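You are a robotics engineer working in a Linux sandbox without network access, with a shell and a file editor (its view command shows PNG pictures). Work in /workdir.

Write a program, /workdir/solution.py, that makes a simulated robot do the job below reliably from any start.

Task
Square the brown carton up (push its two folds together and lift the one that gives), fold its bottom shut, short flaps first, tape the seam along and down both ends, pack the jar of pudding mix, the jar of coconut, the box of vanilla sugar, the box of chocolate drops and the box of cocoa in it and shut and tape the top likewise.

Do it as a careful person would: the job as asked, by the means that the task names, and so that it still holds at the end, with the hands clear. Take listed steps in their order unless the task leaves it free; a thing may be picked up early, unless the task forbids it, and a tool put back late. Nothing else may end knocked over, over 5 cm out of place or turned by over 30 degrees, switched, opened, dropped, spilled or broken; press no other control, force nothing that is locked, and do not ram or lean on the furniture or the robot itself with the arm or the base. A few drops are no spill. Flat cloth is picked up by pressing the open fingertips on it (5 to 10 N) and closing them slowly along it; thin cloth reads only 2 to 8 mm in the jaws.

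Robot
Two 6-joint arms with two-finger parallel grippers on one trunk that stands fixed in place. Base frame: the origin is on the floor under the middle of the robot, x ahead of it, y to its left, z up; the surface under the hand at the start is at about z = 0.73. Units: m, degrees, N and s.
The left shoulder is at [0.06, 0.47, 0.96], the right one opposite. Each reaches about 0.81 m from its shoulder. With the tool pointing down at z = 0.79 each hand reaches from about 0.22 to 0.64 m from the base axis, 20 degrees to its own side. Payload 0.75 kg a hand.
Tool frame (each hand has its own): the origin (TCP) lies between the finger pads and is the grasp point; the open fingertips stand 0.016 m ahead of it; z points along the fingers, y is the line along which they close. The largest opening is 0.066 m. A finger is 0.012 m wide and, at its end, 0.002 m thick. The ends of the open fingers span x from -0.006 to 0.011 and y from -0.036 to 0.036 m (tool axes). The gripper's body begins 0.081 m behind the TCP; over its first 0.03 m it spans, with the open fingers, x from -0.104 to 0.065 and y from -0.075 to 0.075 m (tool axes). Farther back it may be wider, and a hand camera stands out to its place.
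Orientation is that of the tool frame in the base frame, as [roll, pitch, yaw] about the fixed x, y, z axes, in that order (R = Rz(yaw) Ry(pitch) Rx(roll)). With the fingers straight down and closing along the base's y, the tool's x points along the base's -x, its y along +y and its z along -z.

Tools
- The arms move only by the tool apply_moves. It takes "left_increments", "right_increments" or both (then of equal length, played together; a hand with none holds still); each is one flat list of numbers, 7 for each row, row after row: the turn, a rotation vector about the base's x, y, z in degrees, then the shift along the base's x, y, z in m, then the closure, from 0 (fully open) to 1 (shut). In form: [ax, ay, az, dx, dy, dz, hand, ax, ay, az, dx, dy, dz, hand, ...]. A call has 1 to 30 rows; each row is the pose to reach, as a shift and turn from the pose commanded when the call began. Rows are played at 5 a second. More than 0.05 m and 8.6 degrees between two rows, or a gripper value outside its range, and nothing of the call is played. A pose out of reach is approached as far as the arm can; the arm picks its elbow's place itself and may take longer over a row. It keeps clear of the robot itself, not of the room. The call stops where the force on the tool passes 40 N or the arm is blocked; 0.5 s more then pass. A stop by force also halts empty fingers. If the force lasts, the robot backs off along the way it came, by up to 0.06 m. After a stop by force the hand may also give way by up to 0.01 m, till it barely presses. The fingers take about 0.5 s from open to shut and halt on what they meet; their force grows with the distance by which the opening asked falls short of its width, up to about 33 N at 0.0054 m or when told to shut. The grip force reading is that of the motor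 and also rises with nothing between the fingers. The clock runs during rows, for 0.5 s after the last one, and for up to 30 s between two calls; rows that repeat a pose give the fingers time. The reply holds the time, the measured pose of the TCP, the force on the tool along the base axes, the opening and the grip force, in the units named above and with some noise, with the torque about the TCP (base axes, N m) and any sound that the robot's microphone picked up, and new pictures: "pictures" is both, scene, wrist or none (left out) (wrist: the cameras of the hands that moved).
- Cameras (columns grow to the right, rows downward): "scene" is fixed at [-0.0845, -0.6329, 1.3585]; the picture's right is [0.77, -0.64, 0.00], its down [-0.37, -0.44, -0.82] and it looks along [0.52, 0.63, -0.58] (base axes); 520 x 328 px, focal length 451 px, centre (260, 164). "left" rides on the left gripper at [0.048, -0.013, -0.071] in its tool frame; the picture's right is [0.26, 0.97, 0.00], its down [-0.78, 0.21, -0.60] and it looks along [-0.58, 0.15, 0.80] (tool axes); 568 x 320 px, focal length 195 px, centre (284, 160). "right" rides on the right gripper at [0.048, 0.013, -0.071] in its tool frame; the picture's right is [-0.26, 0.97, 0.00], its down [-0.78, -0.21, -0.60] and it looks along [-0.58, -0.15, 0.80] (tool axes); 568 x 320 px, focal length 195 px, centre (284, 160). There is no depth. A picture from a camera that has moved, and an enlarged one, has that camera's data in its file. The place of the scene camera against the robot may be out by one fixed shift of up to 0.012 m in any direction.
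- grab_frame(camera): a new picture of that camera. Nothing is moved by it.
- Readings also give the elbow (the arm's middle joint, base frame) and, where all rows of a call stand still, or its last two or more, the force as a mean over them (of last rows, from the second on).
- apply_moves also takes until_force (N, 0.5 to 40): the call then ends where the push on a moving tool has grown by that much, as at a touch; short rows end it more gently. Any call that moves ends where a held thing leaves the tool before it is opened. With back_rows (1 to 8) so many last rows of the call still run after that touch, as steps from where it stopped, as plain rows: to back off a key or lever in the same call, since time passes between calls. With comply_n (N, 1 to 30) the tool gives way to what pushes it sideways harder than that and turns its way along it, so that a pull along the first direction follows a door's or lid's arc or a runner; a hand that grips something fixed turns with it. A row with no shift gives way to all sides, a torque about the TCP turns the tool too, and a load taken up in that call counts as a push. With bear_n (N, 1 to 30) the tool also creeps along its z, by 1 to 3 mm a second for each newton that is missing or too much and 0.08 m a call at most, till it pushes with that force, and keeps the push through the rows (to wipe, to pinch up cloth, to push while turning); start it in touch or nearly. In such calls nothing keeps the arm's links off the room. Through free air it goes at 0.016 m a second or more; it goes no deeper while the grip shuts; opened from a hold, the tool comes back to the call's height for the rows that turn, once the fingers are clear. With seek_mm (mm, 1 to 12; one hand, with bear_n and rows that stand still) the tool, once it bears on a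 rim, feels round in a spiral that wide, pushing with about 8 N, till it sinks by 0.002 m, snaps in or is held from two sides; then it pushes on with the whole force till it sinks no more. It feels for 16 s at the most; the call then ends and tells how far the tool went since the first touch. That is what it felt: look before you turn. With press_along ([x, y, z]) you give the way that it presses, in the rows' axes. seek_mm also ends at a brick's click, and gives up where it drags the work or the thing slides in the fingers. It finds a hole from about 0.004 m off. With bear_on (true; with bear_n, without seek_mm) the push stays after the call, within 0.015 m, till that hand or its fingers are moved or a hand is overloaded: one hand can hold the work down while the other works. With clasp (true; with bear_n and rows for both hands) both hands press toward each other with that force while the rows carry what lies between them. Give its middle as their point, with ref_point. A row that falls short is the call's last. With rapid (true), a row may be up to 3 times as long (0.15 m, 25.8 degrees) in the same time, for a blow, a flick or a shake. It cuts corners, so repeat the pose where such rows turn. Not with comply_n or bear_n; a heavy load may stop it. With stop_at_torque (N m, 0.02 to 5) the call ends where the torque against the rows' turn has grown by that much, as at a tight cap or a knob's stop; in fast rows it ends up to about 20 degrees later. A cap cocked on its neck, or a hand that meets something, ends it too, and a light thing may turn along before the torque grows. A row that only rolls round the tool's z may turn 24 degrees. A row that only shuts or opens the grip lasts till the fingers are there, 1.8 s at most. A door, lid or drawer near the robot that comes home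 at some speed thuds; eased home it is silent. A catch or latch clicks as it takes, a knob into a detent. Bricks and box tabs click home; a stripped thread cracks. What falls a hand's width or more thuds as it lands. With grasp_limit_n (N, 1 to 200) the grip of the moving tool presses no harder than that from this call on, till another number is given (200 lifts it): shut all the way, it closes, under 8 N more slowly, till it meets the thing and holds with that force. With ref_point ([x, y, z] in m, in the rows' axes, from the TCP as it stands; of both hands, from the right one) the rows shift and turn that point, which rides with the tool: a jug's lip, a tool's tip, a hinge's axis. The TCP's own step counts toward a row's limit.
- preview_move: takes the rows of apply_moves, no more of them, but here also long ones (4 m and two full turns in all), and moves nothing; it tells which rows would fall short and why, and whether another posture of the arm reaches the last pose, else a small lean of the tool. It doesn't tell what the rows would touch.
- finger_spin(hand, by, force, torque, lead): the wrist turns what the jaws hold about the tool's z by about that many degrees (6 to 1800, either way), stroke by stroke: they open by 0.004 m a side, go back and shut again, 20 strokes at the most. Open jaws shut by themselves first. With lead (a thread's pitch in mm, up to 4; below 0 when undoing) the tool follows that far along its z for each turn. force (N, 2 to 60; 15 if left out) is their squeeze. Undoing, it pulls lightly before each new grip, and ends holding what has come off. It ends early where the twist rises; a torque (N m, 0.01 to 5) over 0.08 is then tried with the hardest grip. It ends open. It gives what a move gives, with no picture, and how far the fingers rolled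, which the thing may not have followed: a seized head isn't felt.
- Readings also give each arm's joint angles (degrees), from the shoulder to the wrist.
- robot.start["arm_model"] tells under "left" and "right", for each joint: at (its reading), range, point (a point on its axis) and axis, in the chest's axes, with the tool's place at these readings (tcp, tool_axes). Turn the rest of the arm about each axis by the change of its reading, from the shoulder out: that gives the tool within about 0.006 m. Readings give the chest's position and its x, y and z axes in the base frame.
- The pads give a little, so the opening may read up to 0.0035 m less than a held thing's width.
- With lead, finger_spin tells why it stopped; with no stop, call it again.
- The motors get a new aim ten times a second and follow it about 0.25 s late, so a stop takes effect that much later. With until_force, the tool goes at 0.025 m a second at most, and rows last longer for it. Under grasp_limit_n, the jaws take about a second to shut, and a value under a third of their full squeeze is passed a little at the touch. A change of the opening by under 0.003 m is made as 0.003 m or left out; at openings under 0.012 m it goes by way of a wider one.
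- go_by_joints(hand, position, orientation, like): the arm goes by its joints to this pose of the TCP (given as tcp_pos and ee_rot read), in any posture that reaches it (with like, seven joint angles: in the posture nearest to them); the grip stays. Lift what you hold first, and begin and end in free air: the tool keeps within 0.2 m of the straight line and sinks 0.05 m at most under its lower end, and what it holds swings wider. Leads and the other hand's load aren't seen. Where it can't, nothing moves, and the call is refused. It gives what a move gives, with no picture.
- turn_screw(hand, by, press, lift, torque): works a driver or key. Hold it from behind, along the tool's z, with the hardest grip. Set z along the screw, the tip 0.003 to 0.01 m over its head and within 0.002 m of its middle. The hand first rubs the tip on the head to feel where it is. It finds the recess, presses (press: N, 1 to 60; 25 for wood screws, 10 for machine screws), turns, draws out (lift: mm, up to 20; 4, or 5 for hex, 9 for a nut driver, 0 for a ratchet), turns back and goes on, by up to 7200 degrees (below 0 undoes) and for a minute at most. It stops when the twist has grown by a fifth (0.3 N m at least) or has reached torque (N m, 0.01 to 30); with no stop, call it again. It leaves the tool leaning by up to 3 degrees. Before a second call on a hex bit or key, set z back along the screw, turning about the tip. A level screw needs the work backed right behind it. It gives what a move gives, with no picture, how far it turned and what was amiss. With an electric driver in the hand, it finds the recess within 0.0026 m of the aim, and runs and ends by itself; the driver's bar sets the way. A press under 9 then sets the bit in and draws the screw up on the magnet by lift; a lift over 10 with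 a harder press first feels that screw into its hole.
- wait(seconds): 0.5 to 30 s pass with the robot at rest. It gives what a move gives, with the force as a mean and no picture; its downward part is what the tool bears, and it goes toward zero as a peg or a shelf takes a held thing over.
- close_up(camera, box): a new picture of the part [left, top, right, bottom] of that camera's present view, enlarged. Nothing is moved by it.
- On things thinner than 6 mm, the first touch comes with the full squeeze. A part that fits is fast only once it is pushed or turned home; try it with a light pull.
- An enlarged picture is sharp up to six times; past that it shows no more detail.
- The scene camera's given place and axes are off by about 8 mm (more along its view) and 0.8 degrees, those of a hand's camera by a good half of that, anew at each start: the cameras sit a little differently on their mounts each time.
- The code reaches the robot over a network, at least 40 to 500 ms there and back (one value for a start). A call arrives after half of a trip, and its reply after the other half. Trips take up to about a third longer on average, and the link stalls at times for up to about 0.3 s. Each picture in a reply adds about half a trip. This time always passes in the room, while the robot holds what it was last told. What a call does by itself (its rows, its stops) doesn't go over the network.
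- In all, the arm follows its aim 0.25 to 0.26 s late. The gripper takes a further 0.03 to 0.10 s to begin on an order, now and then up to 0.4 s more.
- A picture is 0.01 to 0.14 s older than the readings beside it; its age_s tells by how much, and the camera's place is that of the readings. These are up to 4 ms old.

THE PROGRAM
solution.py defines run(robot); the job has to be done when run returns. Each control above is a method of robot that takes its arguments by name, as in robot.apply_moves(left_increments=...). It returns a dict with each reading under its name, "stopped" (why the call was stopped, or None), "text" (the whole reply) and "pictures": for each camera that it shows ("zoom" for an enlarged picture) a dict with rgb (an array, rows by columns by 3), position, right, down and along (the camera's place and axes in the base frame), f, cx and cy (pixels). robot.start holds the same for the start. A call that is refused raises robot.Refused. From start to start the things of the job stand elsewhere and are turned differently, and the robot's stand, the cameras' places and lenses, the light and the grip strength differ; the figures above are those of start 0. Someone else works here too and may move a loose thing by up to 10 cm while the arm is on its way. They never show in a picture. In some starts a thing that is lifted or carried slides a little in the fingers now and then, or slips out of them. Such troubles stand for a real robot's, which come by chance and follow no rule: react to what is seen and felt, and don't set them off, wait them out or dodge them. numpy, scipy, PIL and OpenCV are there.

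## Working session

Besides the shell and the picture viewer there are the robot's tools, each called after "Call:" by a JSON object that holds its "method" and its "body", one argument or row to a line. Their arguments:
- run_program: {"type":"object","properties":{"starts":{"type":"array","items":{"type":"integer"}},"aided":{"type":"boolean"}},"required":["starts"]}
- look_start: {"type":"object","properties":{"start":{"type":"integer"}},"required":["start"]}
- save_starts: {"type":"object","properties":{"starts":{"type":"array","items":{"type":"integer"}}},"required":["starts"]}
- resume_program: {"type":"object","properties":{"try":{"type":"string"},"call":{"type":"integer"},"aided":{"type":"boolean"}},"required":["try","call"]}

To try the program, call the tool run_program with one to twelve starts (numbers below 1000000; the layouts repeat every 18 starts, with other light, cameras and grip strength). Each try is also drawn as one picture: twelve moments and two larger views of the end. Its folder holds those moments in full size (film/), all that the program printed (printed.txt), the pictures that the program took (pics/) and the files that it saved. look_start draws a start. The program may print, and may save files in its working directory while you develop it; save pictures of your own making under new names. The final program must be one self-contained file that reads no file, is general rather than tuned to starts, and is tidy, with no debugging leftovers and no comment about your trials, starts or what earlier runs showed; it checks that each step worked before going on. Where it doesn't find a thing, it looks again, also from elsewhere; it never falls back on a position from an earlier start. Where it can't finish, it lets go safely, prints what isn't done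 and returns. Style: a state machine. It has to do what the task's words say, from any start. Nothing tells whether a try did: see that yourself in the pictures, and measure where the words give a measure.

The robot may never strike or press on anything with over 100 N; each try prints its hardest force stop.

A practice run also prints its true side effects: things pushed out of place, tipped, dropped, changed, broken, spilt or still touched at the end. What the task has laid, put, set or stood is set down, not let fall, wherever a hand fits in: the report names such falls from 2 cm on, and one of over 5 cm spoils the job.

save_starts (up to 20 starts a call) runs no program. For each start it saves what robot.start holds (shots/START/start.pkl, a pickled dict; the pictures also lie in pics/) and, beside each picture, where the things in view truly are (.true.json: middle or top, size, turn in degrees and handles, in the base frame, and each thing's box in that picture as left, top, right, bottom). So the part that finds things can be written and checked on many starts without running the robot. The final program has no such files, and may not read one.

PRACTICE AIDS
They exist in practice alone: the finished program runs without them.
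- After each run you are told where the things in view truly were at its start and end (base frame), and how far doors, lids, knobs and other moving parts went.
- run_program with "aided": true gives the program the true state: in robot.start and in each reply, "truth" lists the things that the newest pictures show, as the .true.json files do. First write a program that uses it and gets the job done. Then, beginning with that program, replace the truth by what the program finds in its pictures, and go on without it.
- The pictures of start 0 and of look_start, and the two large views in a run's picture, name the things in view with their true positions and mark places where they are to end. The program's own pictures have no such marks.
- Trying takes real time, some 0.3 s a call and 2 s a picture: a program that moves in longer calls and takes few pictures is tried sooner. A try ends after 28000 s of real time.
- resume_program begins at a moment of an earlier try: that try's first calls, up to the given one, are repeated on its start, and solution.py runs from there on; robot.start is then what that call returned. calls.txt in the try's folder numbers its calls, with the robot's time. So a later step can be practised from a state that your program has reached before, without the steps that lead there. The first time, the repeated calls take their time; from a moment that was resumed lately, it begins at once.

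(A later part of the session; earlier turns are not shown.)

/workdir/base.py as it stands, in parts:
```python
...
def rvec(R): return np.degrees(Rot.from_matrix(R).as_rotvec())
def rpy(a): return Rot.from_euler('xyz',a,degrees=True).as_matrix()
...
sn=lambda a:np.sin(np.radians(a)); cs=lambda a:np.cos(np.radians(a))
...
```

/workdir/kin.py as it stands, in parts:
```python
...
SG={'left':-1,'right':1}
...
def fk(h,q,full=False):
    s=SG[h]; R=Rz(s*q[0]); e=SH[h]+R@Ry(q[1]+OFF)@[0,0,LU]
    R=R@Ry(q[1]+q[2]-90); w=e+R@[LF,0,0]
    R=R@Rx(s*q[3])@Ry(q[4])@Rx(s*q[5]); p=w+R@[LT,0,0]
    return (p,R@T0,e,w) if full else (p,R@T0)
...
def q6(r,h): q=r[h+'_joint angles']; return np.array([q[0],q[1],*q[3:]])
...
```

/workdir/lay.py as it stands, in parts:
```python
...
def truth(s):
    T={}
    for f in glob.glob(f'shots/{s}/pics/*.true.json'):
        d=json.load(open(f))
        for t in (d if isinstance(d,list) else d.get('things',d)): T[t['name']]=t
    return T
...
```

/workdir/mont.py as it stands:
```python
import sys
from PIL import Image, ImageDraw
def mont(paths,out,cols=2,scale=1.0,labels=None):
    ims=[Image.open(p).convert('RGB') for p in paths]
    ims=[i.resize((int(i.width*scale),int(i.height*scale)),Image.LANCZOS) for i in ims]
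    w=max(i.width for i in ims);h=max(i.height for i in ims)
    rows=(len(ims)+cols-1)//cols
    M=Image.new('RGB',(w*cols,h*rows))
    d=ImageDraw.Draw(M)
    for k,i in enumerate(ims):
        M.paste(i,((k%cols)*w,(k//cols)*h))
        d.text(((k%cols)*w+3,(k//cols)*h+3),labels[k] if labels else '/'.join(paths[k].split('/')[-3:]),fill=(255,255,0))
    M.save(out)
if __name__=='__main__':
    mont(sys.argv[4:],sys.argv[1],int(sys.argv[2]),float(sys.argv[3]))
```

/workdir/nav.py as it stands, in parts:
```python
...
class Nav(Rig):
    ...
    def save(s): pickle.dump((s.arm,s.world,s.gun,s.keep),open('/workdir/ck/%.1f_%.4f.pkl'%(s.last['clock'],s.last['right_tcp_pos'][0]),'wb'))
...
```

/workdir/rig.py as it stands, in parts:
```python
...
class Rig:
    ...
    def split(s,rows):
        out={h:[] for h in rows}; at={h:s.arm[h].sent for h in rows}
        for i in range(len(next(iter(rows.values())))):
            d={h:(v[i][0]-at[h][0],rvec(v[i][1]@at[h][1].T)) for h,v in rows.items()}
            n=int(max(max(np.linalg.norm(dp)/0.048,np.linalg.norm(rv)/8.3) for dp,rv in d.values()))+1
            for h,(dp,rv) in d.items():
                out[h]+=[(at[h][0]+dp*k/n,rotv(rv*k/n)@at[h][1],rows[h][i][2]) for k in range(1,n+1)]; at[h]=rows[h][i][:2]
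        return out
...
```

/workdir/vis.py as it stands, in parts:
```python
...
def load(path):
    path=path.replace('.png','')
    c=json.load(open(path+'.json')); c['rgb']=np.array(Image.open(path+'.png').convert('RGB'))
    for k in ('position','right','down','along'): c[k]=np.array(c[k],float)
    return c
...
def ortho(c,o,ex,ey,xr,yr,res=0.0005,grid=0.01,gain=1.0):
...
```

```bash
cd /workdir; cat old064.py; ls runs | tail -20; ls runs/058_start15; cat shots/0/pics/000_scene.true.json | head -c 3500; ls shots/0 shots/0/pics
```

```text
import sys,time; sys.path.insert(0,'/workdir')
from st import *
def run(robot):
    b=Nav(robot); stamp(b,0); b.gun=True; b.arm[R_].grip=1
    S,G=seat(b); al=yaw_of(G); standing(b,S,al,0.18); T,n,_=G.T; H=0.178; E=0.126
    b.anchor(R_); t=Taper(b,S,al,H,-0.007); t.off=np.array([-0.002,-0.005,0.013])
    def see(tag,P):
        rep(b,tag); zoom(robot,'scene',b.pics['scene'],P,0.11)
    b.go({L:(b.arm[L].p-T*0.04+z*0.004,None)},{L:(b.arm[L].p-T*0.04-z*0.006,None)},step=0.008)
    t.to(-0.14,-0.052,78); m=t.to(-0.135,-0.052,78)
    for i in range(8):
        m0=m; m=t.to(m[0],-0.05,78,(2.5,0),(0,1,1),tag='seek')
        if m[0]-m0[0]<0.001 and i: break
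    a0=m[0]; F=6.5; m=t.to(a0+0.006,-0.05,78,(F,0),(0,1,1),tag='press',rows=3)
    while m[2]<0.025:
        m=t.to(a0+0.008,m[2]+(0.01 if m[2]<-0.012 else 0.004),78,(F,0),(0,1,1),tag='wall')
        if m[2]<-0.002: a1=m[0]
        elif m[0]>a1+0.01: break
    see('up',S+z*H-T*0.1)
    m=t.to(m[0]+0.01,m[2]+0.003,78,(3,-2),(0,1,0),tag='edge')
    pit=lambda a: round(np.interp(a,[-0.07,0.09],[78,32]))
    def top(end):
        nonlocal m
        while m[0]<end: a=m[0]+0.02; m=t.to(a,m[2],pit(a),(1.5,-F),(0.5,1,0),tag='top')
    top(-0.075); see('mid',S+z*H-T*0.05)
    b.go(up(b,L,0.04),{L:(b.arm[L].p+z*0.05+T*0.07-n*0.06,None)},step=0.012)
    RL=tool(al+120,45,0); P=lambda h: tip(S-n*0.052-T*0.02+z*(H+h),RL)
    top(0.03)
    b.travel(L,*P(0.04)); b.go({L:P(0.01)},{L:P(-0.018)},step=0.008); see('rehold',S+z*H)
    top(0.085); h0=m[2]
    while m[2]>h0-0.005 and m[0]<0.16: m=t.to(m[0]+0.008,h0,32,(0,-F),(0.3,1,0),tag='far')
    t.off[0]=0; a0=m[0]-0.006
    m=t.to(a0,m[2],32,(-4,-2),(0,1,0),tag='round',rows=2)
    while m[2]>h0-0.06: m=t.to(max(m[0],a0-0.02),m[2]-0.01,32,(-F,0),(0,1,1),tag='down')
    see('down',S+z*H+T*0.1)
    for p in (40,48,56,64): m=t.to(m[0],m[2],p,(-3,0),(0,1,1),tag='cut')
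    t.to(0.15,-0.05,50,step=0.015); t.to(0.17,-0.05,50,step=0.015); t.to(0.17,0.1,50,step=0.02); b.go(up(b,L,0.04))
    pickle.dump(b.log,open('log.pkl','wb'))
    b.travel(L,[0.35,0.2,1.05],DOWN); see('clear',S+z*H+T*0.05)
    b.travel(R_,*aim(R_,S-T*0.11+z*(H-0.03)+n*0.1,al-30,35,0.3)); rep(b,'view',R_)
053_start15
054_start15
055_start15
056_start15
057_start15
058_start15
059_start15
060_start15
061_start15
062_start15
063_start15
064_start15
065_start10
065_start13
065_start14
065_start16
065_start2
065_start5
065_start7
065_start8
calls.txt
film
film.png
pics
printed.txt
solution.py
{"time_s": 0.0, "things": [{"name": "jar of pudding mix", "centre": [0.321, 0.073, 0.763], "size": [0.054, 0.054, 0.066], "yaw": -173.0, "tilt": 0, "foot_top_z": [0.73, 0.796], "box": [179, 152, 206, 189]}, {"name": "brown carton inside", "top": [0.38, -0.115, 0.808], "size": [0.208, 0.138], "yaw": -90.0}, {"name": "jar of coconut", "centre": [0.484, 0.299, 0.763], "size": [0.054, 0.054, 0.066], "yaw": 58.0, "tilt": 0, "foot_top_z": [0.73, 0.796], "box": [186, 96, 207, 125]}, {"name": "box of vanilla sugar", "centre": [0.42, 0.051, 0.748], "size": [0.07, 0.04, 0.036], "yaw": 165.0, "tilt": 0, "foot_top_z": [0.73, 0.766], "box": [217, 150, 244, 178]}, {"name": "box of chocolate drops", "centre": [0.613, 0.134, 0.749], "size": [0.08, 0.045, 0.038], "yaw": -14.0, "tilt": 0, "foot_top_z": [0.73, 0.768]}, {"name": "box of cocoa", "centre": [0.597, -0.011, 0.761], "size": [0.052, 0.045, 0.062], "yaw": 145.0, "tilt": 0, "foot_top_z": [0.73, 0.792], "box": [297, 127, 320, 159]}, {"name": "brown carton front bottom flap", "centre": [0.336, -0.115, 0.732], "handles": [[0.306, -0.079, 0.732]], "moves": "turns", "axis": [0.0, 1.0, 0.0], "pivot": [0.374, -0.115, 0.732], "now": 0.0, "shut_open": [90.0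, 0.0], "box": [206, 202, 243, 235]}, {"name": "brown carton back wall", "centre": [0.425, -0.265, 0.741], "moves": "turns", "axis": [-1.0, 0.0, 0.0], "pivot": [0.425, -0.375, 0.739], "now": 178.0, "shut_open": [90.0, 0.0], "box": [293, 198, 402, 287]}, {"name": "brown carton left wall", "centre": [0.425, -0.08, 0.738], "moves": "turns", "axis": [-1.0, 0.0, 0.0], "pivot": [0.425, -0.155, 0.739], "now": 2.0, "shut_open": [90.0, 0.0], "box": [234, 181, 312, 210]}, {"name": "brown carton left bottom flap", "centre": [0.34, -0.08, 0.738], "handles": [[0.31, -0.104, 0.739]], "moves": "turns", "axis": [0.0, -1.0, 0.03], "pivot": [0.378, -0.08, 0.738], "now": 0.0, "shut_open": [90.0, 0.0], "box": [208, 187, 244, 230]}, {"name": "brown carton back bottom flap", "centre": [0.336, -0.265, 0.741], "handles": [[0.307, -0.3, 0.741]], "moves": "turns", "axis": [0.0, -1.0, 0.0], "pivot": [0.374, -0.265, 0.741], "now": 0.0, "shut_open": [90.0, 0.0], "box": [291, 231, 365, 311]}, {"name": "brown carton right wall", "centre": [0.425, -0.3, 0.734], "moves": "turns", "axis": [-1.0, 0.0, 0.0], "pivot": [0.425, -0.225, 0.733], "now": 2.0, "shut_open": [90.0, 0.0], "box": [367, 260, 401, 288]}, {"name": "brown carton right bottom flap", "centre": [0.34, -0.3, 0.734], "handles": [[0.31, -0.276, 0.734]], "moves": "turns", "axis": [0.0, 1.0, -0.03], "pivot": [0.378, -0.3, 0.734], "now": -0.0, "shut_open": [90.0, 0.0], "box": [293, 275, 365, 311]}, {"name": "brown carton front top flap", "centre": [0.514, -0.115, 0.732], "handles": [[0.544, -0.115, 0.732]], "moves": "turns", "axis": [0.0, -1.0, 0.0], "pivot": [0.476, -0.115, 0.732], "now": 0.0, "shut_open": [90.0, 0.0]}, {"name": "brown carton left top flap", "centre": [0.51, -0.08, 0.738], "handles": [[0.54, -0.08, 0.738]], "moves": "turns", "axis":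 [0.0, 1.0, -0.03], "pivot": [0.472, -0.08, 0.738], "now": 0.0, "shut_open": [90.0, 0.0], "box": [296, 162, 336, 199]}, {"name": "brown carton back top flap", "centre": [0.514, -0.265, 0.741], "handles": [[0.544, -0.265, 0.741]], "moves": "turns", "axis": [0.0, 1.0, 0.0], "pivot": [0.476, -0.265, 0.741], "now": 0.0, "shut_open": [90.0, 0.0], "box": [316, 185, 424, 256]}]}shots/0:
pics
start.pkl

shots/0/pics:
000_left.json
000_left.png
000_left.true.json
000_right.json
000_right.png
000_right.true.json
000_scene.json
000_scene.png
000_scene.true.json
```

```bash
cd /workdir; python lay.py; cat lay.py; python mont.py view/m.png 3 0.9 shots/{0,1,3,7,12,14}/pics/000_scene.png
```

```text
0 [ 0.425 -0.115] 0.0 gun None leaf []
1 [ 0.349 -0.221] 14.0 gun None leaf ([0.728, -0.344], -97.0, [0.42, 0.193, 0.265])
2 [ 0.475 -0.065] 0.0 gun None leaf []
3 [ 0.295 -0.153] 2.0 gun None leaf ([0.637, -0.24], -91.0, [0.42, 0.193, 0.265])
4 [ 0.397 -0.267] -4.0 gun None leaf ([0.704, -0.29], -90.0, [0.42, 0.193, 0.265])
5 [ 0.364 -0.14 ] 4.0 gun None leaf []
6 [ 0.478 -0.081] 10.0 gun None leaf []
7 [ 0.42  -0.304] -27.0 gun ([0.558, -0.69], 13.0) leaf []
8 [ 0.388 -0.12 ] -4.0 gun ([0.436, -0.532], -9.0) leaf []
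9 [ 0.488 -0.117] -13.0 gun None leaf []
10 [ 0.32  -0.133] 16.0 gun ([0.426, -0.463], 10.0) leaf []
11 [ 0.473 -0.099] 9.0 gun None leaf []
12 [ 0.399 -0.211] -13.0 gun ([0.494, -0.615], 17.0) leaf []
13 [ 0.357 -0.221] 25.0 gun None leaf []
14 [ 0.375 -0.265] 0.0 gun ([0.404, -0.681], 10.0) leaf []
15 [ 0.411 -0.166] 5.0 gun None leaf ([0.797, -0.151], -103.0, [0.42, 0.193, 0.265])
16 [ 0.367 -0.149] 16.0 gun None leaf []
17 [ 0.355 -0.101] 21.0 gun None leaf []
import json,glob,numpy as np,cv2,pickle
from vis import *
from base import *
def truth(s):
    T={}
    for f in glob.glob(f'shots/{s}/pics/*.true.json'):
        d=json.load(open(f))
        for t in (d if isinstance(d,list) else d.get('things',d)): T[t['name']]=t
    return T
if __name__=='__main__':
    ims=[]
    for s in range(18):
        T=truth(s); c=load(f'shots/{s}/pics/000_scene')
        im=np.array(ortho(c,[0,0,0.73],[0,-1,0],[1,0,0],(-0.55,0.85),(0.05,0.95),res=0.0035,grid=0))
        im=np.clip(im*(150/np.percentile(im,80)),0,255).astype(np.uint8)
        for x in np.arange(0.1,1,0.1): cv2.line(im,(0,int((0.95-x)/0.0035)),(6,int((0.95-x)/0.0035)),(255,255,0))
        for y in (-0.47,0,0.47): cv2.circle(im,(int((0.55-y)/0.0035),int((0.95-0.06)/0.0035)),3,(0,255,255),-1)
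        cv2.circle(im,(int((0.55-0)/0.0035),int((0.95-0.4)/0.0035)),2,(0,255,0),-1)
        cv2.putText(im,str(s),(8,16),0,0.6,(255,255,0),2); ims.append(im)
        t=T['brown carton inside']; G=Rz(t['yaw']+90); C=np.array([*t['top'][:2],0])+0.045*G[:,0]
        g=T.get('red tape gun'); lf=[v for k,v in T.items() if 'leaflet' in k]
        print(s,C[:2].round(3),t['yaw']+90,'gun',g and (g['centre'][:2],g['yaw']),'leaf',lf and (lf[0]['centre'][:2],lf[0].get('yaw'),lf[0].get('size')))
    ims+= [ims[0]*0]*2
    Image.fromarray(np.vstack([np.hstack(ims[i:i+4]) for i in range(0,20,4)])).save('view/a.png')
```

View /workdir/view/a.png

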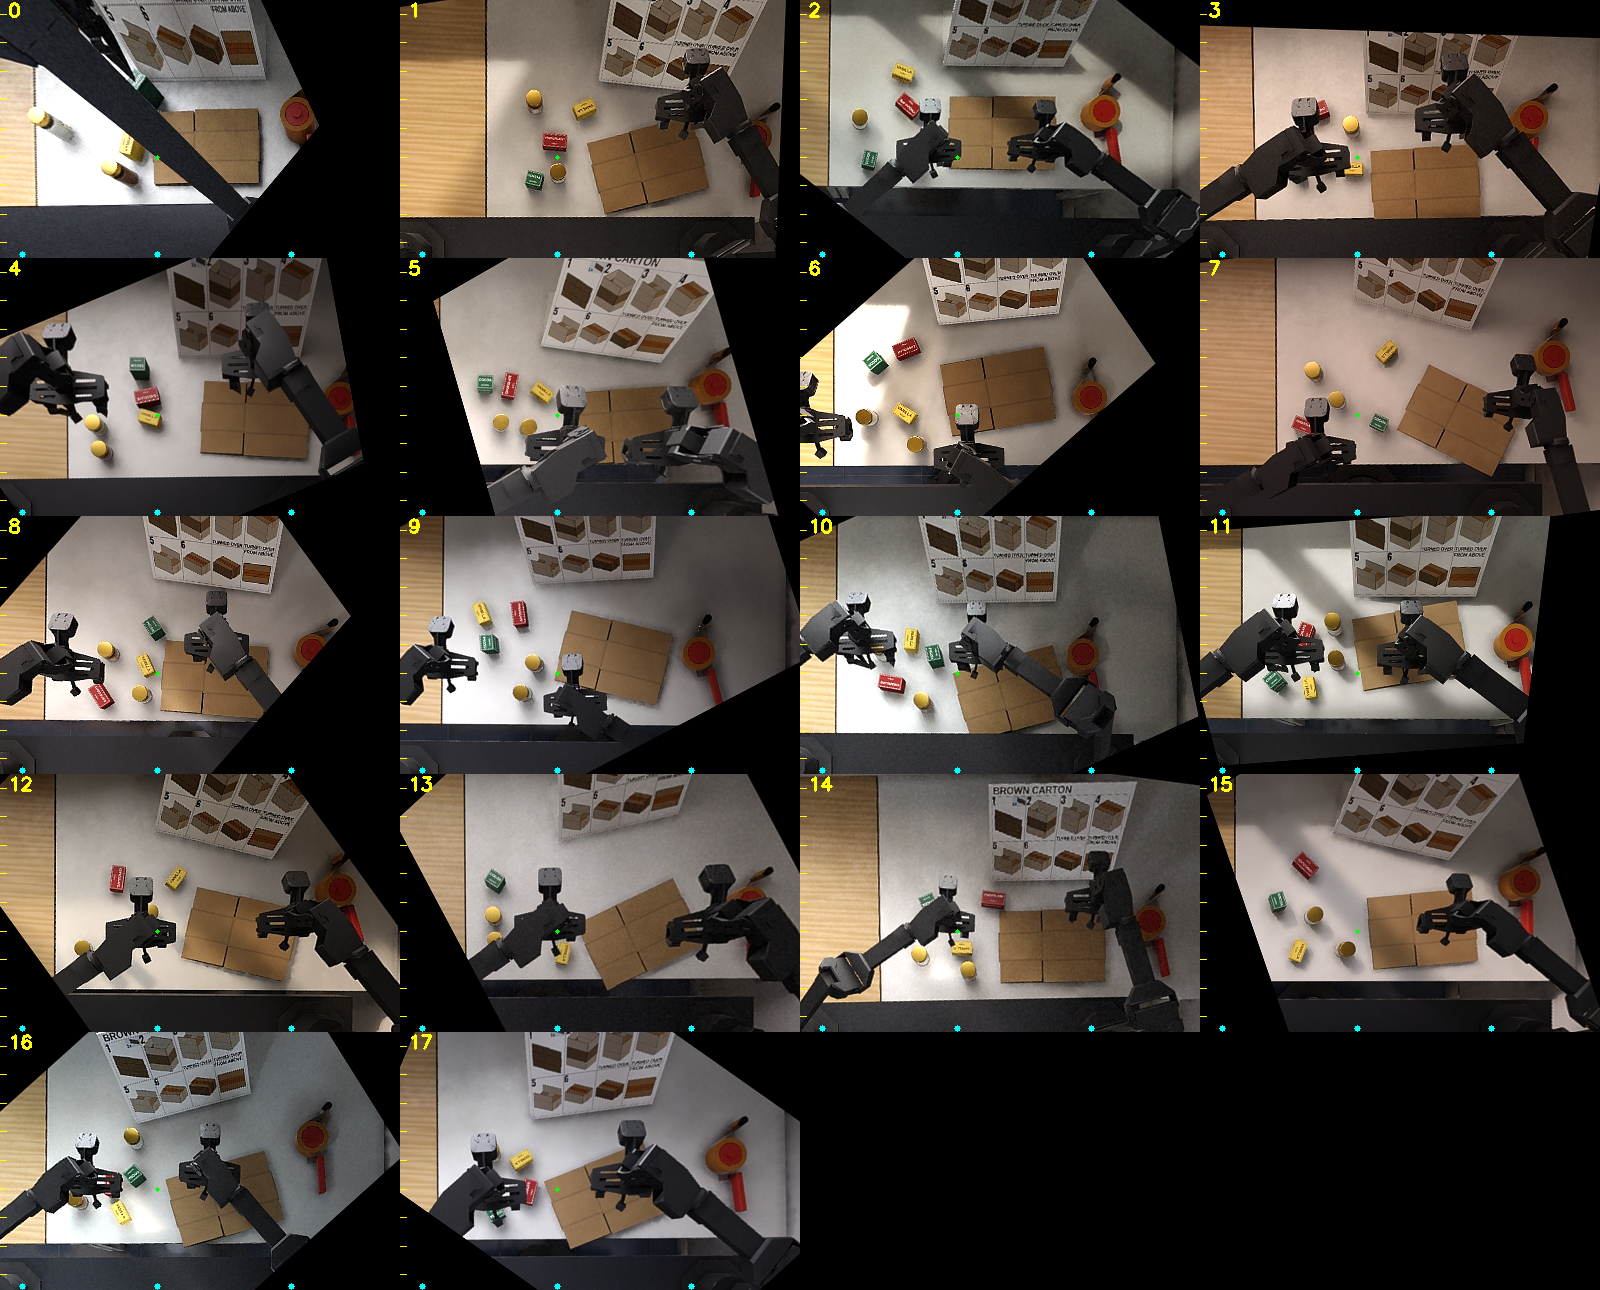

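View /workdir/view/m.png

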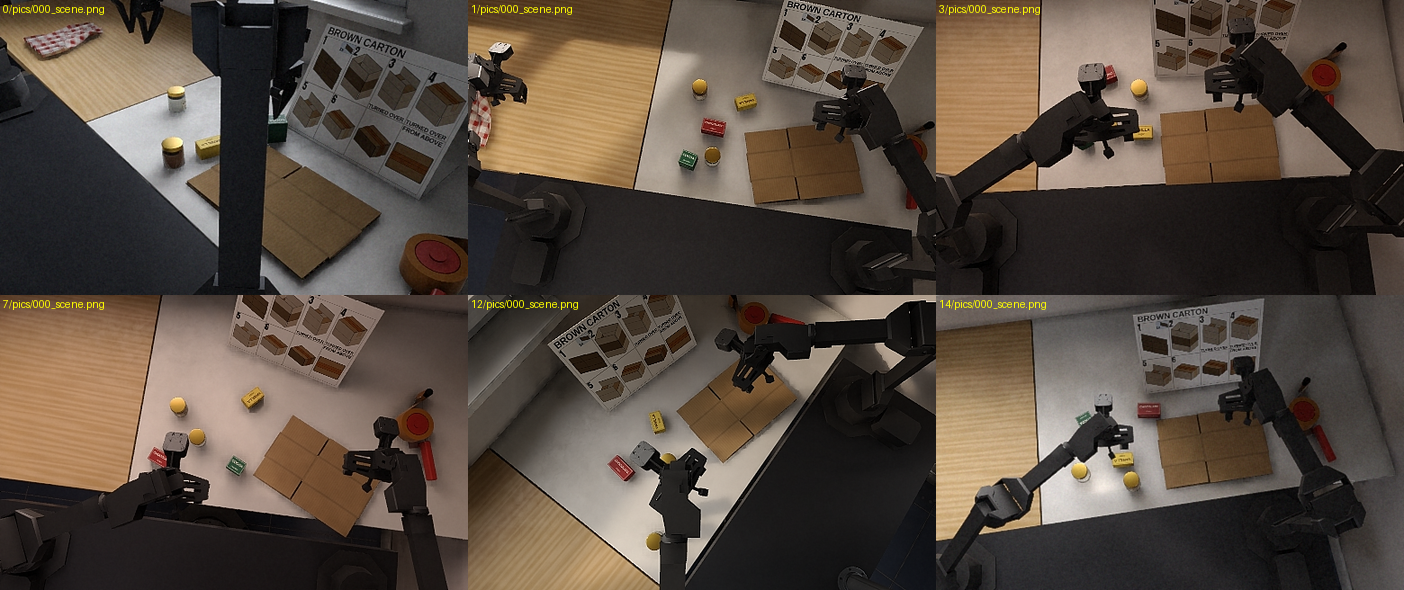

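```bash
cd /workdir; cat > t17.py <<'E'
import pickle
from kin import *
for s in range(18):
    r=pickle.load(open(f'shots/{s}/start.pkl','rb')); o=[]
    for h in SG:
        p,R=fk(h,q6(r,h)); o+=[((p-r[h+'_tcp_pos'])*1000).round(1),np.linalg.norm(rvec(R@rpy(r[h+'_ee_rot']).T)).round(2),np.array(r[h+'_tcp_pos']).round(2)]
    P=r['pictures']; print(s,*o,[(round(P[k]['f']),P[k]['rgb'].shape[:2]) for k in P][:2],np.array(P['scene']['position']).round(2))
print(r.keys()); print(P['left'].keys()); print(r['text'][:300])
E
python t17.py; grep -c . runs/058_start15/calls.txt; sed -n '1,4p;180,190p' runs/058_start15/calls.txt | cut -c1-160
```

```text
0 [ 0.  -0.6 -0.1] 0.11 [0.28 0.08 1.08] [-0.1  0.4  0.1] 0.1 [ 0.38 -0.17  0.98] [(451, (328, 520)), (195, (320, 568))] [-0.08 -0.63  1.36]
1 [ 0.1  0.5 -0.2] 0.08 [0.38 0.63 0.94] [ 0.2  0.2 -0.2] 0.12 [ 0.37 -0.29  1.06] [(385, (328, 520)), (195, (320, 568))] [ 0.03 -0.01  1.91]
2 [ 0.1 -0.  -0.1] 0.15 [0.3  0.18 1.08] [ 0.3  0.2 -0.4] 0.06 [ 0.34 -0.11  1.  ] [(451, (328, 520)), (195, (320, 568))] [0.09 0.33 2.07]
3 [ 0.6 -0.5 -0.4] 0.11 [0.28 0.07 1.07] [-0.   0.3  0.3] 0.11 [ 0.35 -0.22  1.06] [(345, (328, 520)), (195, (320, 568))] [ 0.14 -0.07  1.74]
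4 [-0.3 -0.4  0.1] 0.15 [0.28 0.07 1.08] [0.4 0.5 0.2] 0.12 [ 0.35 -0.3   1.03] [(441, (328, 520)), (195, (320, 568))] [-0.01 -0.22  1.74]
5 [ 0.1 -0.1 -0.4] 0.14 [0.27 0.1  1.06] [-0.   0.4 -0.5] 0.11 [ 0.27 -0.1   1.07] [(387, (328, 520)), (195, (320, 568))] [0.25 0.25 1.68]
6 [ 0.  -0.5  0.4] 0.1 [0.34 0.24 1.06] [-0.1  0.1 -0.5] 0.17 [ 0.28 -0.09  1.05] [(443, (328, 520)), (195, (320, 568))] [ 0.31 -0.14  1.8 ]
7 [ 0.4 -0.1  0.4] 0.03 [0.29 0.04 1.05] [ 0.2  0.4 -0. ] 0.15 [ 0.39 -0.41  0.99] [(362, (328, 520)), (195, (320, 568))] [ 0.29 -0.08  1.85]
8 [ 0.1 -0.5  0.6] 0.06 [0.33 0.12 1.01] [ 0.3  0.3 -0.1] 0.12 [ 0.39 -0.23  1.  ] [(414, (328, 520)), (195, (320, 568))] [ 0.17 -0.26  1.75]
9 [ 0.1 -0.6 -0.1] 0.05 [0.36 0.21 1.05] [-0.1  0.5 -0.5] 0.14 [ 0.27 -0.11  1.06] [(451, (328, 520)), (195, (320, 568))] [ 0.2  -0.22  2.06]
10 [ 0.1 -0.4 -0.5] 0.14 [0.32 0.14 1.02] [ 0.3  0.4 -0.7] 0.1 [ 0.33 -0.14  0.99] [(451, (328, 520)), (195, (320, 568))] [-0.1  -0.24  2.01]
11 [-0.1 -0.3  0.2] 0.09 [0.33 0.13 1.01] [ 0.   0.6 -0.4] 0.06 [ 0.33 -0.13  0.98] [(451, (328, 520)), (195, (320, 568))] [ 0.12 -0.05  1.71]
12 [ 0.7 -0.1 -0.4] 0.02 [0.35 0.08 1.03] [0.1 0.6 0.2] 0.02 [ 0.37 -0.27  0.98] [(327, (328, 520)), (195, (320, 568))] [0.28 0.09 1.75]
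13 [ 0.3 -0.  -0.2] 0.08 [0.35 0.06 1.02] [0.2 0.6 0.2] 0.11 [ 0.33 -0.26  1.07] [(322, (328, 520)), (195, (320, 568))] [0.21 0.11 1.73]
14 [ 0.4  0.1 -0.4] 0.06 [ 0.35 -0.01  0.95] [0.1 0.1 0.3] 0.12 [ 0.35 -0.39  1.05] [(451, (328, 520)), (195, (320, 568))] [-0.05 -0.13  2.07]
15 [ 0.4  0.2 -0.1] 0.15 [0.33 0.72 1.06] [-0.   0.2 -0.2] 0.07 [ 0.39 -0.14  0.96] [(451, (328, 520)), (195, (320, 568))] [0.25 0.41 1.89]
16 [-0.1 -0.6 -0.1] 0.11 [0.34 0.09 1.03] [-0.   0.6 -0.1] 0.06 [ 0.36 -0.21  1.04] [(451, (328, 520)), (195, (320, 568))] [ 0.09 -0.3   2.03]
17 [ 0.1 -0.  -0.1] 0.12 [0.31 0.17 1.06] [0.2 0.4 0.4] 0.05 [ 0.34 -0.11  1.04] [(366, (328, 520)), (195, (320, 568))] [0.21 0.1  1.73]
dict_keys(['stopped', 'text', 'clock', 'left_tcp_pos', 'left_ee_rot', 'left_wrist_force', 'left_torque', 'left_opening', 'left_grasp_force', 'left_joint angles', 'left_elbow', 'right_tcp_pos', 'right_ee_rot', 'right_wrist_force', 'right_torque', 'right_opening', 'right_grasp_force', 'right_joint angles', 'right_elbow', 'chest position', 'chest axes', 'pictures', 'arm_model'])
dict_keys(['position', 'right', 'down', 'along', 'f', 'cx', 'cy', 'age_s', 'rgb'])
clock: 0.0
left_tcp_pos: [0.3093, 0.1739, 1.0591]
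left_ee_rot: [179.4, -0.4, 180.0]
left_wrist_force: [0.1, 0.2, -1.3]
left_torque: [-0.02, 0.02, -0.02]
left_opening: 0.066
left_grasp_force: 0.0
left_joint angles: [49.9, 5.8, 0.0, 83.0, 0.0, 92.0, 49.9]
left_elbow: [0.1179, 0.4019, 1.2521]
right_tcp
186
1 0.2 s grab_frame
2 2.1 s go_by_joints
3 6.3 s apply_moves
4 6.7 s grab_frame
180 390.6 s apply_moves
181 393.7 s apply_moves
182 394.1 s grab_frame
183 394.8 s grab_frame
184 402.1 s apply_moves
185 404.0 s apply_moves
186 404.4 s grab_frame
```

```bash
mkdir -p /workdir/src; cd /workdir; cp solution.py old065.py
cat > src/a_geom.py <<'E'
"""Squares up a flat carton, shuts and tapes its bottom, packs it, and shuts and tapes its top.

Lengths are in metres and angles in degrees. The job is a state machine (class Job): each state
looks, acts, checks what it did and names the next state.
"""
import itertools
from dataclasses import dataclass, field
from functools import cache, cached_property
from typing import NamedTuple

import cv2
import numpy as np
from scipy.ndimage import map_coordinates
from scipy.spatial.transform import Rotation

LEFT, RIGHT = HANDS = ('left', 'right')
OTHER = {LEFT: RIGHT, RIGHT: LEFT}
X, Y, Z = np.eye(3)
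DOWN = np.diag([-1., 1, -1])
TABLE = 0.73


class Trouble(Exception):
    """A step did not go as planned."""


# ---------------------------------------------------------------- geometry

def sin(angle):
    return np.sin(np.radians(angle))


def cos(angle):
    return np.cos(np.radians(angle))


def wrap(angle, period=360):
    return (angle + period / 2) % period - period / 2


def norm(vector):
    return np.sqrt(np.dot(vector, vector))


def unit(vector):
    return np.asarray(vector, float) / norm(vector)


def heading(vector):
    return np.degrees(np.arctan2(vector[1], vector[0]))


def about(axis, angle):
    matrix, i, j = np.eye(3), (axis + 1) % 3, (axis + 2) % 3
    matrix[i, i] = matrix[j, j] = cos(angle)
    matrix[j, i] = sin(angle)
    matrix[i, j] = -matrix[j, i]
    return matrix


def Rx(angle):
    return about(0, angle)


def Ry(angle):
    return about(1, angle)


def Rz(angle):
    return about(2, angle)


def turn(vector):
    return cv2.Rodrigues(np.radians(np.asarray(vector, float)))[0]


def turn_of(matrix):
    return np.degrees(Rotation.from_matrix(matrix).as_rotvec())


def frame(pointing, closing):
    """Tool axes from the way the fingers point and, roughly, the line along which they close."""
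    z = unit(pointing)
    y = unit(closing - z * (closing @ z))
    return np.column_stack([np.cross(y, z), y, z])


def tool(azimuth, dip, roll=0):
    """Tool axes pointing along an azimuth, `dip` below level; unrolled, the camera is underneath."""
    return Rz(azimuth) @ Ry(dip - 90) @ DOWN @ Rz(roll)


def on_table(x, y):
    return np.array([x, y, TABLE])


CUBE = np.array(list(itertools.product((0., 1.), repeat=3)))


def slab(origin, a, b, c):
    return origin + CUBE @ np.array([a, b, c])


def block(low, high):
    return slab(np.array(low), *np.diag(np.subtract(high, low)))


def drum(x, y, radius, low, high):
    return np.array([[x + radius * cos(a), y + radius * sin(a), z]
                     for a in range(0, 360, 20) for z in (low, high)])


class Box(NamedTuple):
    """An obstacle."""
    centre: np.ndarray
    axes: np.ndarray
    half: np.ndarray


def standing_box(x, y, yaw, half_length, half_width, height):
    return Box(on_table(x, y) + Z * height / 2, Rz(yaw), np.array([half_length, half_width, height / 2]))


def box_gap(balls, boxes):
    """Least distance between balls (rows of x, y, z, radius) and boxes."""
    centre, axes, half = (np.array(part) for part in zip(*boxes))
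    out = np.abs((balls[None, :, :3] - centre[:, None]) @ axes) - half[:, None]
    return (np.linalg.norm(np.maximum(out, 0), axis=2) + np.minimum(out.max(2), 0) - balls[:, 3]).min()


def ball_gap(a, b):
    return (np.linalg.norm(a[:, None, :3] - b[None, :, :3], axis=2) - a[:, None, 3] - b[None, :, 3]).min()


def moved(balls, p, R):
    return np.c_[p + balls[:, :3] @ R.T, balls[:, 3]]


# ---------------------------------------------------------------- the arms' kinematics and shape

SHOULDER = {LEFT: np.array([0.06, 0.47, 0.96]), RIGHT: np.array([0.06, -0.47, 0.96])}
MIRROR = {LEFT: -1, RIGHT: 1}
UPPER_ARM, CRANK, FOREARM, HAND = 0.305941, 11.3099, 0.3, 0.1997
RANGE = np.array([[-175, 175], [-104, 70], [22, 178], [-175, 175], [-105, 126], [-175, 175]], float)
FLANGE = np.array([[0., 0, 1], [0, 1, 0], [-1, 0, 0]])
OPEN = 0.066
FINGERTIP = np.array([0.0025, 0, 0.016])


class Links(NamedTuple):
    p: np.ndarray
    R: np.ndarray
    elbow: np.ndarray
    wrist: np.ndarray
    axes: np.ndarray


def links(hand, q):
    side = MIRROR[hand]
    base = Rz(side * q[0])
    elbow = SHOULDER[hand] + base @ Ry(q[1] + CRANK)[:, 2] * UPPER_ARM
    forearm = base @ Ry(q[1] + q[2] - 90)
    wrist = elbow + forearm[:, 0] * FOREARM
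    rolled = forearm @ Rx(side * q[3])
    last = rolled @ Ry(q[4]) @ Rx(side * q[5])
    axes = np.array([side * Z, base[:, 1], base[:, 1], side * forearm[:, 0], rolled[:, 1], side * last[:, 0]])
    return Links(wrist + last[:, 0] * HAND, last @ FLANGE, elbow, wrist, axes)


def jacobian(hand, arm):
    """Shift (m) and turn (rad) of the tool for each radian of each joint."""
    levers = arm.p - np.array([SHOULDER[hand]] * 2 + [arm.elbow] + [arm.wrist] * 3)
    return np.vstack([np.cross(arm.axes, levers).T, arm.axes.T])


def joints_for(hand, p, R, near=None):
    """Joint angles for a tool pose, nearest to `near` if that is given; None if out of reach."""
    side, wrist = MIRROR[hand], p - R[:, 2] * HAND - SHOULDER[hand]
    span = norm(wrist)
    if not 0.1 < span < UPPER_ARM + FOREARM - 1e-4:
        return None
    at_shoulder = np.degrees(np.arccos((UPPER_ARM ** 2 + span ** 2 - FOREARM ** 2) / (2 * UPPER_ARM * span)))
    at_elbow = np.degrees(np.arccos((UPPER_ARM ** 2 + FOREARM ** 2 - span ** 2) / (2 * UPPER_ARM * FOREARM)))
    q2, q3 = heading([wrist[2], norm(wrist[:2])]) - at_shoulder - CRANK, 180 - at_elbow + CRANK
    rest = (Rz(heading(wrist)) @ Ry(q2 + q3 - 90)).T @ R @ FLANGE.T
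    q4, q6 = heading([-rest[2, 0], rest[1, 0]]), heading([rest[0, 2], rest[0, 1]])
    q5 = np.degrees(np.arccos(np.clip(rest[0, 0], -1, 1)))
    q = np.array([side * heading(wrist), q2, q3, side * q4, q5, side * q6])
    if near is None:
        return q
    both = [q, q * [1, 1, 1, 1, -1, 1] + [0, 0, 0, 180, 0, 180]]
    for each in both:
        each[3::2] = near[3::2] + wrap(each[3::2] - near[3::2])
    return min(both, key=lambda each: np.abs(each - near).sum())


def follow(hand, p, R, last):
    """Joint angles for the next pose of a path; the forearm's roll is damped at a straight wrist."""
    q = joints_for(hand, p, R, last)
    if q is None or (abs(q[3] - last[3]) < 12 and abs(q[4]) > 3):
        return q
    q, damping = last.copy(), np.diag([0, 0, 0, 0.12, 0, 0])
    for _ in range(6):
        arm = links(hand, q)
        slopes = jacobian(hand, arm) * np.repeat([np.radians(1000), 1], 3)[:, None]
        wanted = np.r_[(p - arm.p) * 1000, turn_of(R @ arm.R.T), damping @ (last - q)]
        q = q + np.linalg.lstsq(np.vstack([slopes, damping]), wanted, rcond=None)[0]
    return q


def margin(q):
    """Degrees left to the nearest end of a joint's useful range."""
    return -99. if q is None else min((q - RANGE[:, 0]).min(), (RANGE[:, 1] - q).min())


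@cache
def hand_balls(width_mm):
    """The gripper as balls in its tool frame."""
    balls = []
    for z in np.arange(0.012, -0.08, -0.008):
        thick = min(0.002 + (0.016 - z) * 0.4, 0.036)
        balls += [[0.003, side * (width_mm / 1000 + thick) / 2, z, max(thick / 2, 0.005)] for side in (-1, 1)]
    balls += [[x, y, -0.096, 0.017] for x in (-0.012, 0.012) for y in np.linspace(-0.06, 0.06, 7)]
    balls += [[x, y, z, 0.02] for y in (-0.008, 0.008)
              for x, z in ((-0.05, -0.115), (-0.068, -0.105), (-0.087, -0.105), (-0.08, -0.125))]
    balls += [[x, y, z, 0.018] for y in (-0.013, 0.013) for x, z in ((0.05, -0.078), (0.04, -0.098))]
    return np.array(balls + [[0, 0, z, 0.04] for z in (-0.13, -0.16, -0.2)])


def arm_balls(hand, q, width):
    arm, along = links(hand, q), np.linspace(0, 1, 8)[1:, None]
    bones = np.vstack([arm.wrist + (arm.elbow - arm.wrist) * along,
                       arm.elbow + (SHOULDER[hand] - arm.elbow) * along[:-2]])
    return np.vstack([moved(hand_balls(round(width * 1000)), arm.p, arm.R), np.c_[bones, np.full(12, 0.04)]])


class Goal(NamedTuple):
    """Where a hand is to go; what is None stays as it is. `push` is the force it is to exert."""
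    p: np.ndarray = None
    R: np.ndarray = None
    width: float = None
    push: np.ndarray = None


def tips(point, R, width=0., push=None):
    """The goal that puts the middle between the fingertips at a point."""
    return Goal(point - R @ FINGERTIP, R, width, push)


def finger(point, R, width=OPEN, push=None):
    """The goal that puts the tip of the finger on the tool's -y side at a point."""
    return tips(point + R[:, 1] * width / 2, R, width, push)


def shifted(goal, shift):
    return goal._replace(p=goal.p + shift)
E
cat > src/b_rig.py <<'E'
# ---------------------------------------------------------------- moving the arms

FRICTION = np.array([0.2, 0.9, 0.5, 0.33, 0.38, 0.3])   # how far a joint trails its aim
SAG = np.array([0, 1.2, 0.2, 0, 0.1, 0])                # how far it gives under the arm's weight
GIVE = np.array([0.25, 0.2, 0.2, 0.75, 0.5, 5.5])       # and for each N m of load
FURNITURE = [Box(np.array([0.5, 0, TABLE - 0.25]), np.eye(3), np.array([1, 2, 0.245])),
             Box(np.array([0, 0, 0.6]), np.eye(3), np.array([0.155, 1, 0.23]))]


class Arm:
    """One arm's plan in true joint angles, and the aim that brings its soft joints there."""

    def __init__(self, hand, reading):
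        self.hand = hand
        self.zero = np.zeros(6)       # true joint angles less the read ones
        self.width = OPEN
        self.load = np.zeros((0, 4))  # what it carries, as balls in the tool frame
        self.lever = np.zeros(3)      # where it pushes, in the tool frame
        self.adopt(reading)

    def read_joints(self, reading):
        return np.delete(reading[self.hand + '_joint angles'], 2)

    def read_pose(self, reading):
        return (np.array(reading[self.hand + '_tcp_pos']),
                Rotation.from_euler('xyz', reading[self.hand + '_ee_rot'], degrees=True).as_matrix())

    def adopt(self, reading):
        """Plan on from where the arm stands."""
        self.sent = self.read_pose(reading)
        self.q = self.read_joints(reading) + self.zero
        self.p, self.R = links(self.hand, self.q)[:2]
        self.way, self.bias, self.push = np.zeros(6), -SAG, np.zeros(3)

    def rezero(self, zero):
        self.q, self.zero = self.q + zero - self.zero, zero
        self.p, self.R = links(self.hand, self.q)[:2]

    def row(self, q):
        """The pose to command, and the closure, for the arm to come to q and exert its push."""
        self.way = np.clip(self.way + (q - self.q) / 0.15, -1, 1)
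        self.q, arm = q, links(self.hand, q)
        torque = np.r_[self.push, np.cross(arm.R @ self.lever, self.push)] @ jacobian(self.hand, arm)
        aim = links(self.hand, q - self.zero + self.way * FRICTION + self.bias + GIVE * torque)
        return aim.p, aim.R, float(np.clip(1 - self.width / OPEN, 0, 1))

    def balls(self, q, width=None):
        body = arm_balls(self.hand, q, self.width if width is None else width)
        return np.vstack([body, moved(self.load, *links(self.hand, q)[:2])]) if len(self.load) else body


class Rig:
    """Both arms, and what they have to keep clear of."""

    def __init__(self, robot):
        self.robot = robot
        self.reading = dict(robot.start)
        self.arm = {hand: Arm(hand, robot.start) for hand in HANDS}
        self.obstacles = {}
        self.heard = ''

    def call(self, control, **arguments):
        try:
            reply = getattr(self.robot, control)(**arguments)
        except self.robot.Refused as refusal:
            raise Trouble(f'{control} was refused: {refusal}')
        self.reading.update(reply)
        self.heard += ' '.join(line for line in reply['text'].split('\n') if line.startswith('heard'))
        return reply

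    def wait(self, seconds):
        self.call('wait', seconds=seconds)

    def joints(self, hand):
        return self.arm[hand].read_joints(self.reading) + self.arm[hand].zero

    def pose(self, hand):
        """Where the tool truly is."""
        arm = self.arm[hand]
        p, R = arm.read_pose(self.reading)
        read, true = links(hand, arm.read_joints(self.reading)), links(hand, self.joints(hand))
        return true.p + p - read.p, true.R @ read.R.T @ R

    def tip(self, hand):
        p, R = self.pose(hand)
        return p + R @ FINGERTIP

    def opening(self, hand):
        return self.reading[hand + '_opening']

    def send(self, rows, **options):
        """Plays rows (hand -> list of pose and closure), cutting up those that are too long."""
        short, at = {hand: [] for hand in rows}, {hand: self.arm[hand].sent for hand in rows}
        for row in zip(*rows.values()):
            steps = {hand: (p - at[hand][0], turn_of(R @ at[hand][1].T), closure)
                     for hand, (p, R, closure) in zip(rows, row)}
            count = int(max(max(norm(shift) / 0.048, norm(spin) / 8.3) for shift, spin, _ in steps.values())) + 1
            for hand, (shift, spin, closure) in steps.items():
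                short[hand] += [(at[hand][0] + shift * k / count, turn(spin * k / count) @ at[hand][1], closure)
                                for k in range(1, count + 1)]
                at[hand] = short[hand][-1][:2]
        for first in range(0, max(map(len, short.values())), 30):
            increments = {}
            for hand, path in short.items():
                arm, part = self.arm[hand], path[first:first + 30]
                increments[hand + '_increments'] = [float(value) for p, R, closure in part for value in
                                                    (*turn_of(R @ arm.sent[1].T), *(p - arm.sent[0]), closure)]
                arm.sent = part[-1][:2]
            reply = self.call('apply_moves', **increments, pictures='none', **options)
            if reply['stopped'] or 'as far as the arm can' in reply['text']:
                for hand in rows:
                    self.arm[hand].adopt(reply)
                raise Trouble(reply['stopped'] or 'a pose was out of reach')

    def go(self, *keys, step=0.025, spin=5, rows=1, settle=0, **options):
        """Straight lines through keys (hand -> Goal), at `step` and `spin` a row at most."""
        path = {hand: [] for hand in HANDS if any(hand in key for key in keys)}
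        before = {hand: dict(vars(self.arm[hand])) for hand in path}
        for key in keys:
            legs, count = {}, rows
            for hand in path:
                arm = self.arm[hand]
                goal = key.get(hand, Goal(push=arm.push))
                p, R = arm.p if goal.p is None else goal.p, arm.R if goal.R is None else goal.R
                push = np.zeros(3) if goal.push is None else goal.push
                legs[hand] = arm.p, p - arm.p, arm.R, turn_of(R @ arm.R.T), arm.push, push - arm.push
                arm.p, arm.R, arm.width = p, R, arm.width if goal.width is None else goal.width
                count = max(count, int(np.ceil(max(norm(legs[hand][1]) / step, norm(legs[hand][3]) / spin))))
            for part, (hand, leg) in itertools.product(np.arange(1, count + 1) / count, legs.items()):
                arm, (p, shift, R, roll, push, more) = self.arm[hand], leg
                q = follow(hand, p + shift * part, turn(roll * part) @ R, arm.q)
                if margin(q) < min(0, margin(arm.q) - 0.01):
                    for each in path:
                        vars(self.arm[each]).update(before[each])
                    raise Trouble(f'the {hand} arm cannot follow its path')
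                arm.push = push + more * part
                path[hand].append(arm.row(q))
        self.send(path, **options)
        for _ in range(settle):
            self.settle(*path)

    def settle(self, *hands):
        """Takes up what the joints have fallen short by; for hands that touch nothing."""
        for hand in hands:
            arm = self.arm[hand]
            short = np.clip(arm.q - self.joints(hand), -2, 2)
            arm.bias = arm.bias + short * 0.6
            arm.way = np.clip(arm.way + np.where(np.abs(short) > 0.15, np.sign(short), 0), -1, 1)
        self.send({hand: [self.arm[hand].row(self.arm[hand].q)] for hand in hands})

    def by(self, hand, shift, width=None):
        return {hand: Goal(self.arm[hand].p + shift, width=width)}

    def grip(self, hand, width, **options):
        self.go({hand: Goal(width=width, push=self.arm[hand].push)}, rows=3, **options)
        return self.opening(hand)

    def anchor(self, hand):
        """After a stop the motors keep an offset; a move by joints clears it."""
        arm = self.arm[hand]
        q = arm.q - arm.zero
        aim = links(hand, q)
        self.call('go_by_joints', hand=hand, position=aim.p.tolist(), like=np.insert(q, 2, 0).tolist(),
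                  orientation=Rotation.from_matrix(aim.R).as_euler('xyz', degrees=True).tolist())
        arm.adopt(self.reading)
        arm.sent = aim.p, aim.R

    def room(self, hand, q, other=None, width=None, ignore=()):
        """How near the arm at q comes to an obstacle or to the balls of the other arm."""
        balls = self.arm[hand].balls(q, width)
        gap = box_gap(balls, FURNITURE + [box for name, box in self.obstacles.items() if name not in ignore])
        return gap if other is None else min(gap, ball_gap(balls[::2], other[::2]) - 0.01)

    def route(self, hand, goal, other):
        """A free way in joint space to the joint angles `goal`, with two bends at most."""
        start, dice = self.arm[hand].q, np.random.default_rng(0)
        ends = [(links(hand, q).p, self.room(hand, q, other) - 0.003) for q in (start, goal)]

        def free(a, b):
            count = int(np.abs((b - a) / [4, 4, 4, 8, 8, 10]).max()) + 1
            for part in (dice.permutation(count) + 0.5) / count:
                q = a + (b - a) * part
                at = links(hand, q).p
                if self.room(hand, q, other) < min(0.03, *(gap + 0.2 * norm(at - p) for p, gap in ends)):
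                    return False
            return True

        ways = [[start, goal]]
        for i in range(500):
            bend = dice.normal(size=6) * [15, 15, 20, 20, 20, 20] * (0.3 + i / 300) - [0, 12, 0, 0, 0, 0]
            parts = [dice.uniform(0.1, 0.9)] if i % 2 else [0.1, 0.9]
            via = [start + (goal - start) * part + bend for part in parts]
            if all(margin(q) > 5 and q[4] > 10 for q in via):
                ways.append([start, *via, goal])
        for way in sorted(ways, key=lambda way: np.abs(np.diff(way, axis=0) * [2, 2, 2, 1, 1, 1]).max(1).sum()):
            if all(free(a, b) for a, b in zip(way, way[1:])):
                return self.paced(hand, way)
        raise Trouble(f'the {hand} arm finds no free way')

    def paced(self, hand, way):
        """The joint angles of each row along a way."""
        path, pace = [], 0.7 if len(self.arm[hand].load) else 1
        for a, b in zip(way, way[1:]):
            poses = [links(hand, a + (b - a) * part) for part in np.linspace(0, 1, 6)]
            most = max(max(norm(m.p - n.p) / 0.04, norm(turn_of(m.R @ n.R.T)) / 7.8) for m, n in zip(poses, poses[1:]))
            count = int(max(5 * most, np.abs(b - a).max() / 13) / pace) + 1
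            path += [a + (b - a) * k / count for k in range(1, count + 1)]
        return path

    def travel(self, goals, settle=0):
        """Takes hands (hand -> Goal) through free air, both at once where that is safe."""
        ends = {hand: joints_for(hand, goal.p, goal.R) for hand, goal in goals.items()}
        for hand, goal in goals.items():
            if margin(ends[hand]) < 0:
                raise Trouble(f'the {hand} arm cannot reach its goal')
            arm = self.arm[hand]
            arm.width, arm.bias, arm.push = arm.width if goal.width is None else goal.width, -SAG, np.zeros(3)
        at = {hand: self.arm[hand].balls(self.arm[hand].q) for hand in HANDS}
        order = sorted(goals, key=lambda hand: -ball_gap(self.arm[hand].balls(ends[hand]), at[OTHER[hand]]))
        paths = {}
        for hand in order:
            paths[hand] = self.route(hand, ends[hand], at[OTHER[hand]])
            at[hand] = self.arm[hand].balls(ends[hand])
        if len(order) == 2:
            first, second = order
            for lag in range(0, len(paths[first]) + 4, 4):
                late = [self.arm[second].q] * lag + paths[second]
                pairs = zip(paths[first][1::2], (late + late[-1:] * len(paths[first]))[1::2])
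                if all(ball_gap(self.arm[first].balls(a)[::2], self.arm[second].balls(b)[::2]) > 0.05 for a, b in pairs):
                    break
            paths[second] = late
        count = max(map(len, paths.values()))
        rows = {hand: [self.arm[hand].row(q) for q in (path + path[-1:] * count)[:count]] for hand, path in paths.items()}
        for hand in goals:
            self.arm[hand].p, self.arm[hand].R = links(hand, ends[hand])[:2]
        self.send(rows)
        for hand in goals:
            if np.abs(self.joints(hand) - ends[hand]).max() > 8:
                self.arm[hand].adopt(self.reading)
                raise Trouble(f'the {hand} arm ended in another posture')
        for _ in range(settle):
            self.settle(*goals)

    def rate(self, hand, goals, ignore=(), other=None):
        """The least room (m) along a path of goals, and its least margin (degrees) to the joints' ends."""
        q, room, spare = None, np.inf, np.inf
        for goal in goals:
            last, q = q, joints_for(hand, goal.p, goal.R, q)
            if margin(q) < 0 or (last is not None and np.abs(q - last)[3] > 70):
                return -1., -99.
            room, spare = min(room, self.room(hand, q, other, goal.width, ignore)), min(spare, margin(q))
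        return room, spare
E
cat > t18.py <<'E'
import pickle
from vis import *
from base import *
from t13x import *
E
python - <<'E'
import pickle,glob,json,numpy as np,sys
sys.path.insert(0,'/workdir')
from vis import *
from base import *
from lay import truth
ims=[]
for s in (1,4,15):
    T=truth(s); t=[v for k,v in T.items() if 'leaflet' in k][0]; print(t)
    c=load(f'/workdir/shots/{s}/pics/000_scene'); G=Rz(t['yaw']+90); o=np.array([*t['centre'][:2],0.73])-G[:,0]*0.0965
    for lean in (20,30,36):
        ims.append(np.array(ortho(c,o,-G[:,1],G[:,0]*sn(lean)+np.array([0,0,cs(lean)]),(-0.25,0.25),(-0.04,0.34),res=0.001,grid=0.05,gain=1.3))[:380,:500])
Image.fromarray(np.vstack([np.hstack(ims[i:i+3]) for i in (0,3,6)])).save('/workdir/view/m.png')
E
rm t18.py
```

```text
{'name': 'carton leaflet', 'centre': [0.728, -0.344, 0.863], 'size': [0.42, 0.193, 0.265], 'yaw': -97.0, 'tilt': 0, 'foot_top_z': [0.73, 0.995]}
{'name': 'carton leaflet', 'centre': [0.704, -0.29, 0.863], 'size': [0.42, 0.193, 0.265], 'yaw': -90.0, 'tilt': 0, 'foot_top_z': [0.73, 0.995], 'box': [0, 166, 197, 301]}
{'name': 'carton leaflet', 'centre': [0.797, -0.151, 0.863], 'size': [0.42, 0.193, 0.265], 'yaw': -103.0, 'tilt': 0, 'foot_top_z': [0.73, 0.995]}
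```

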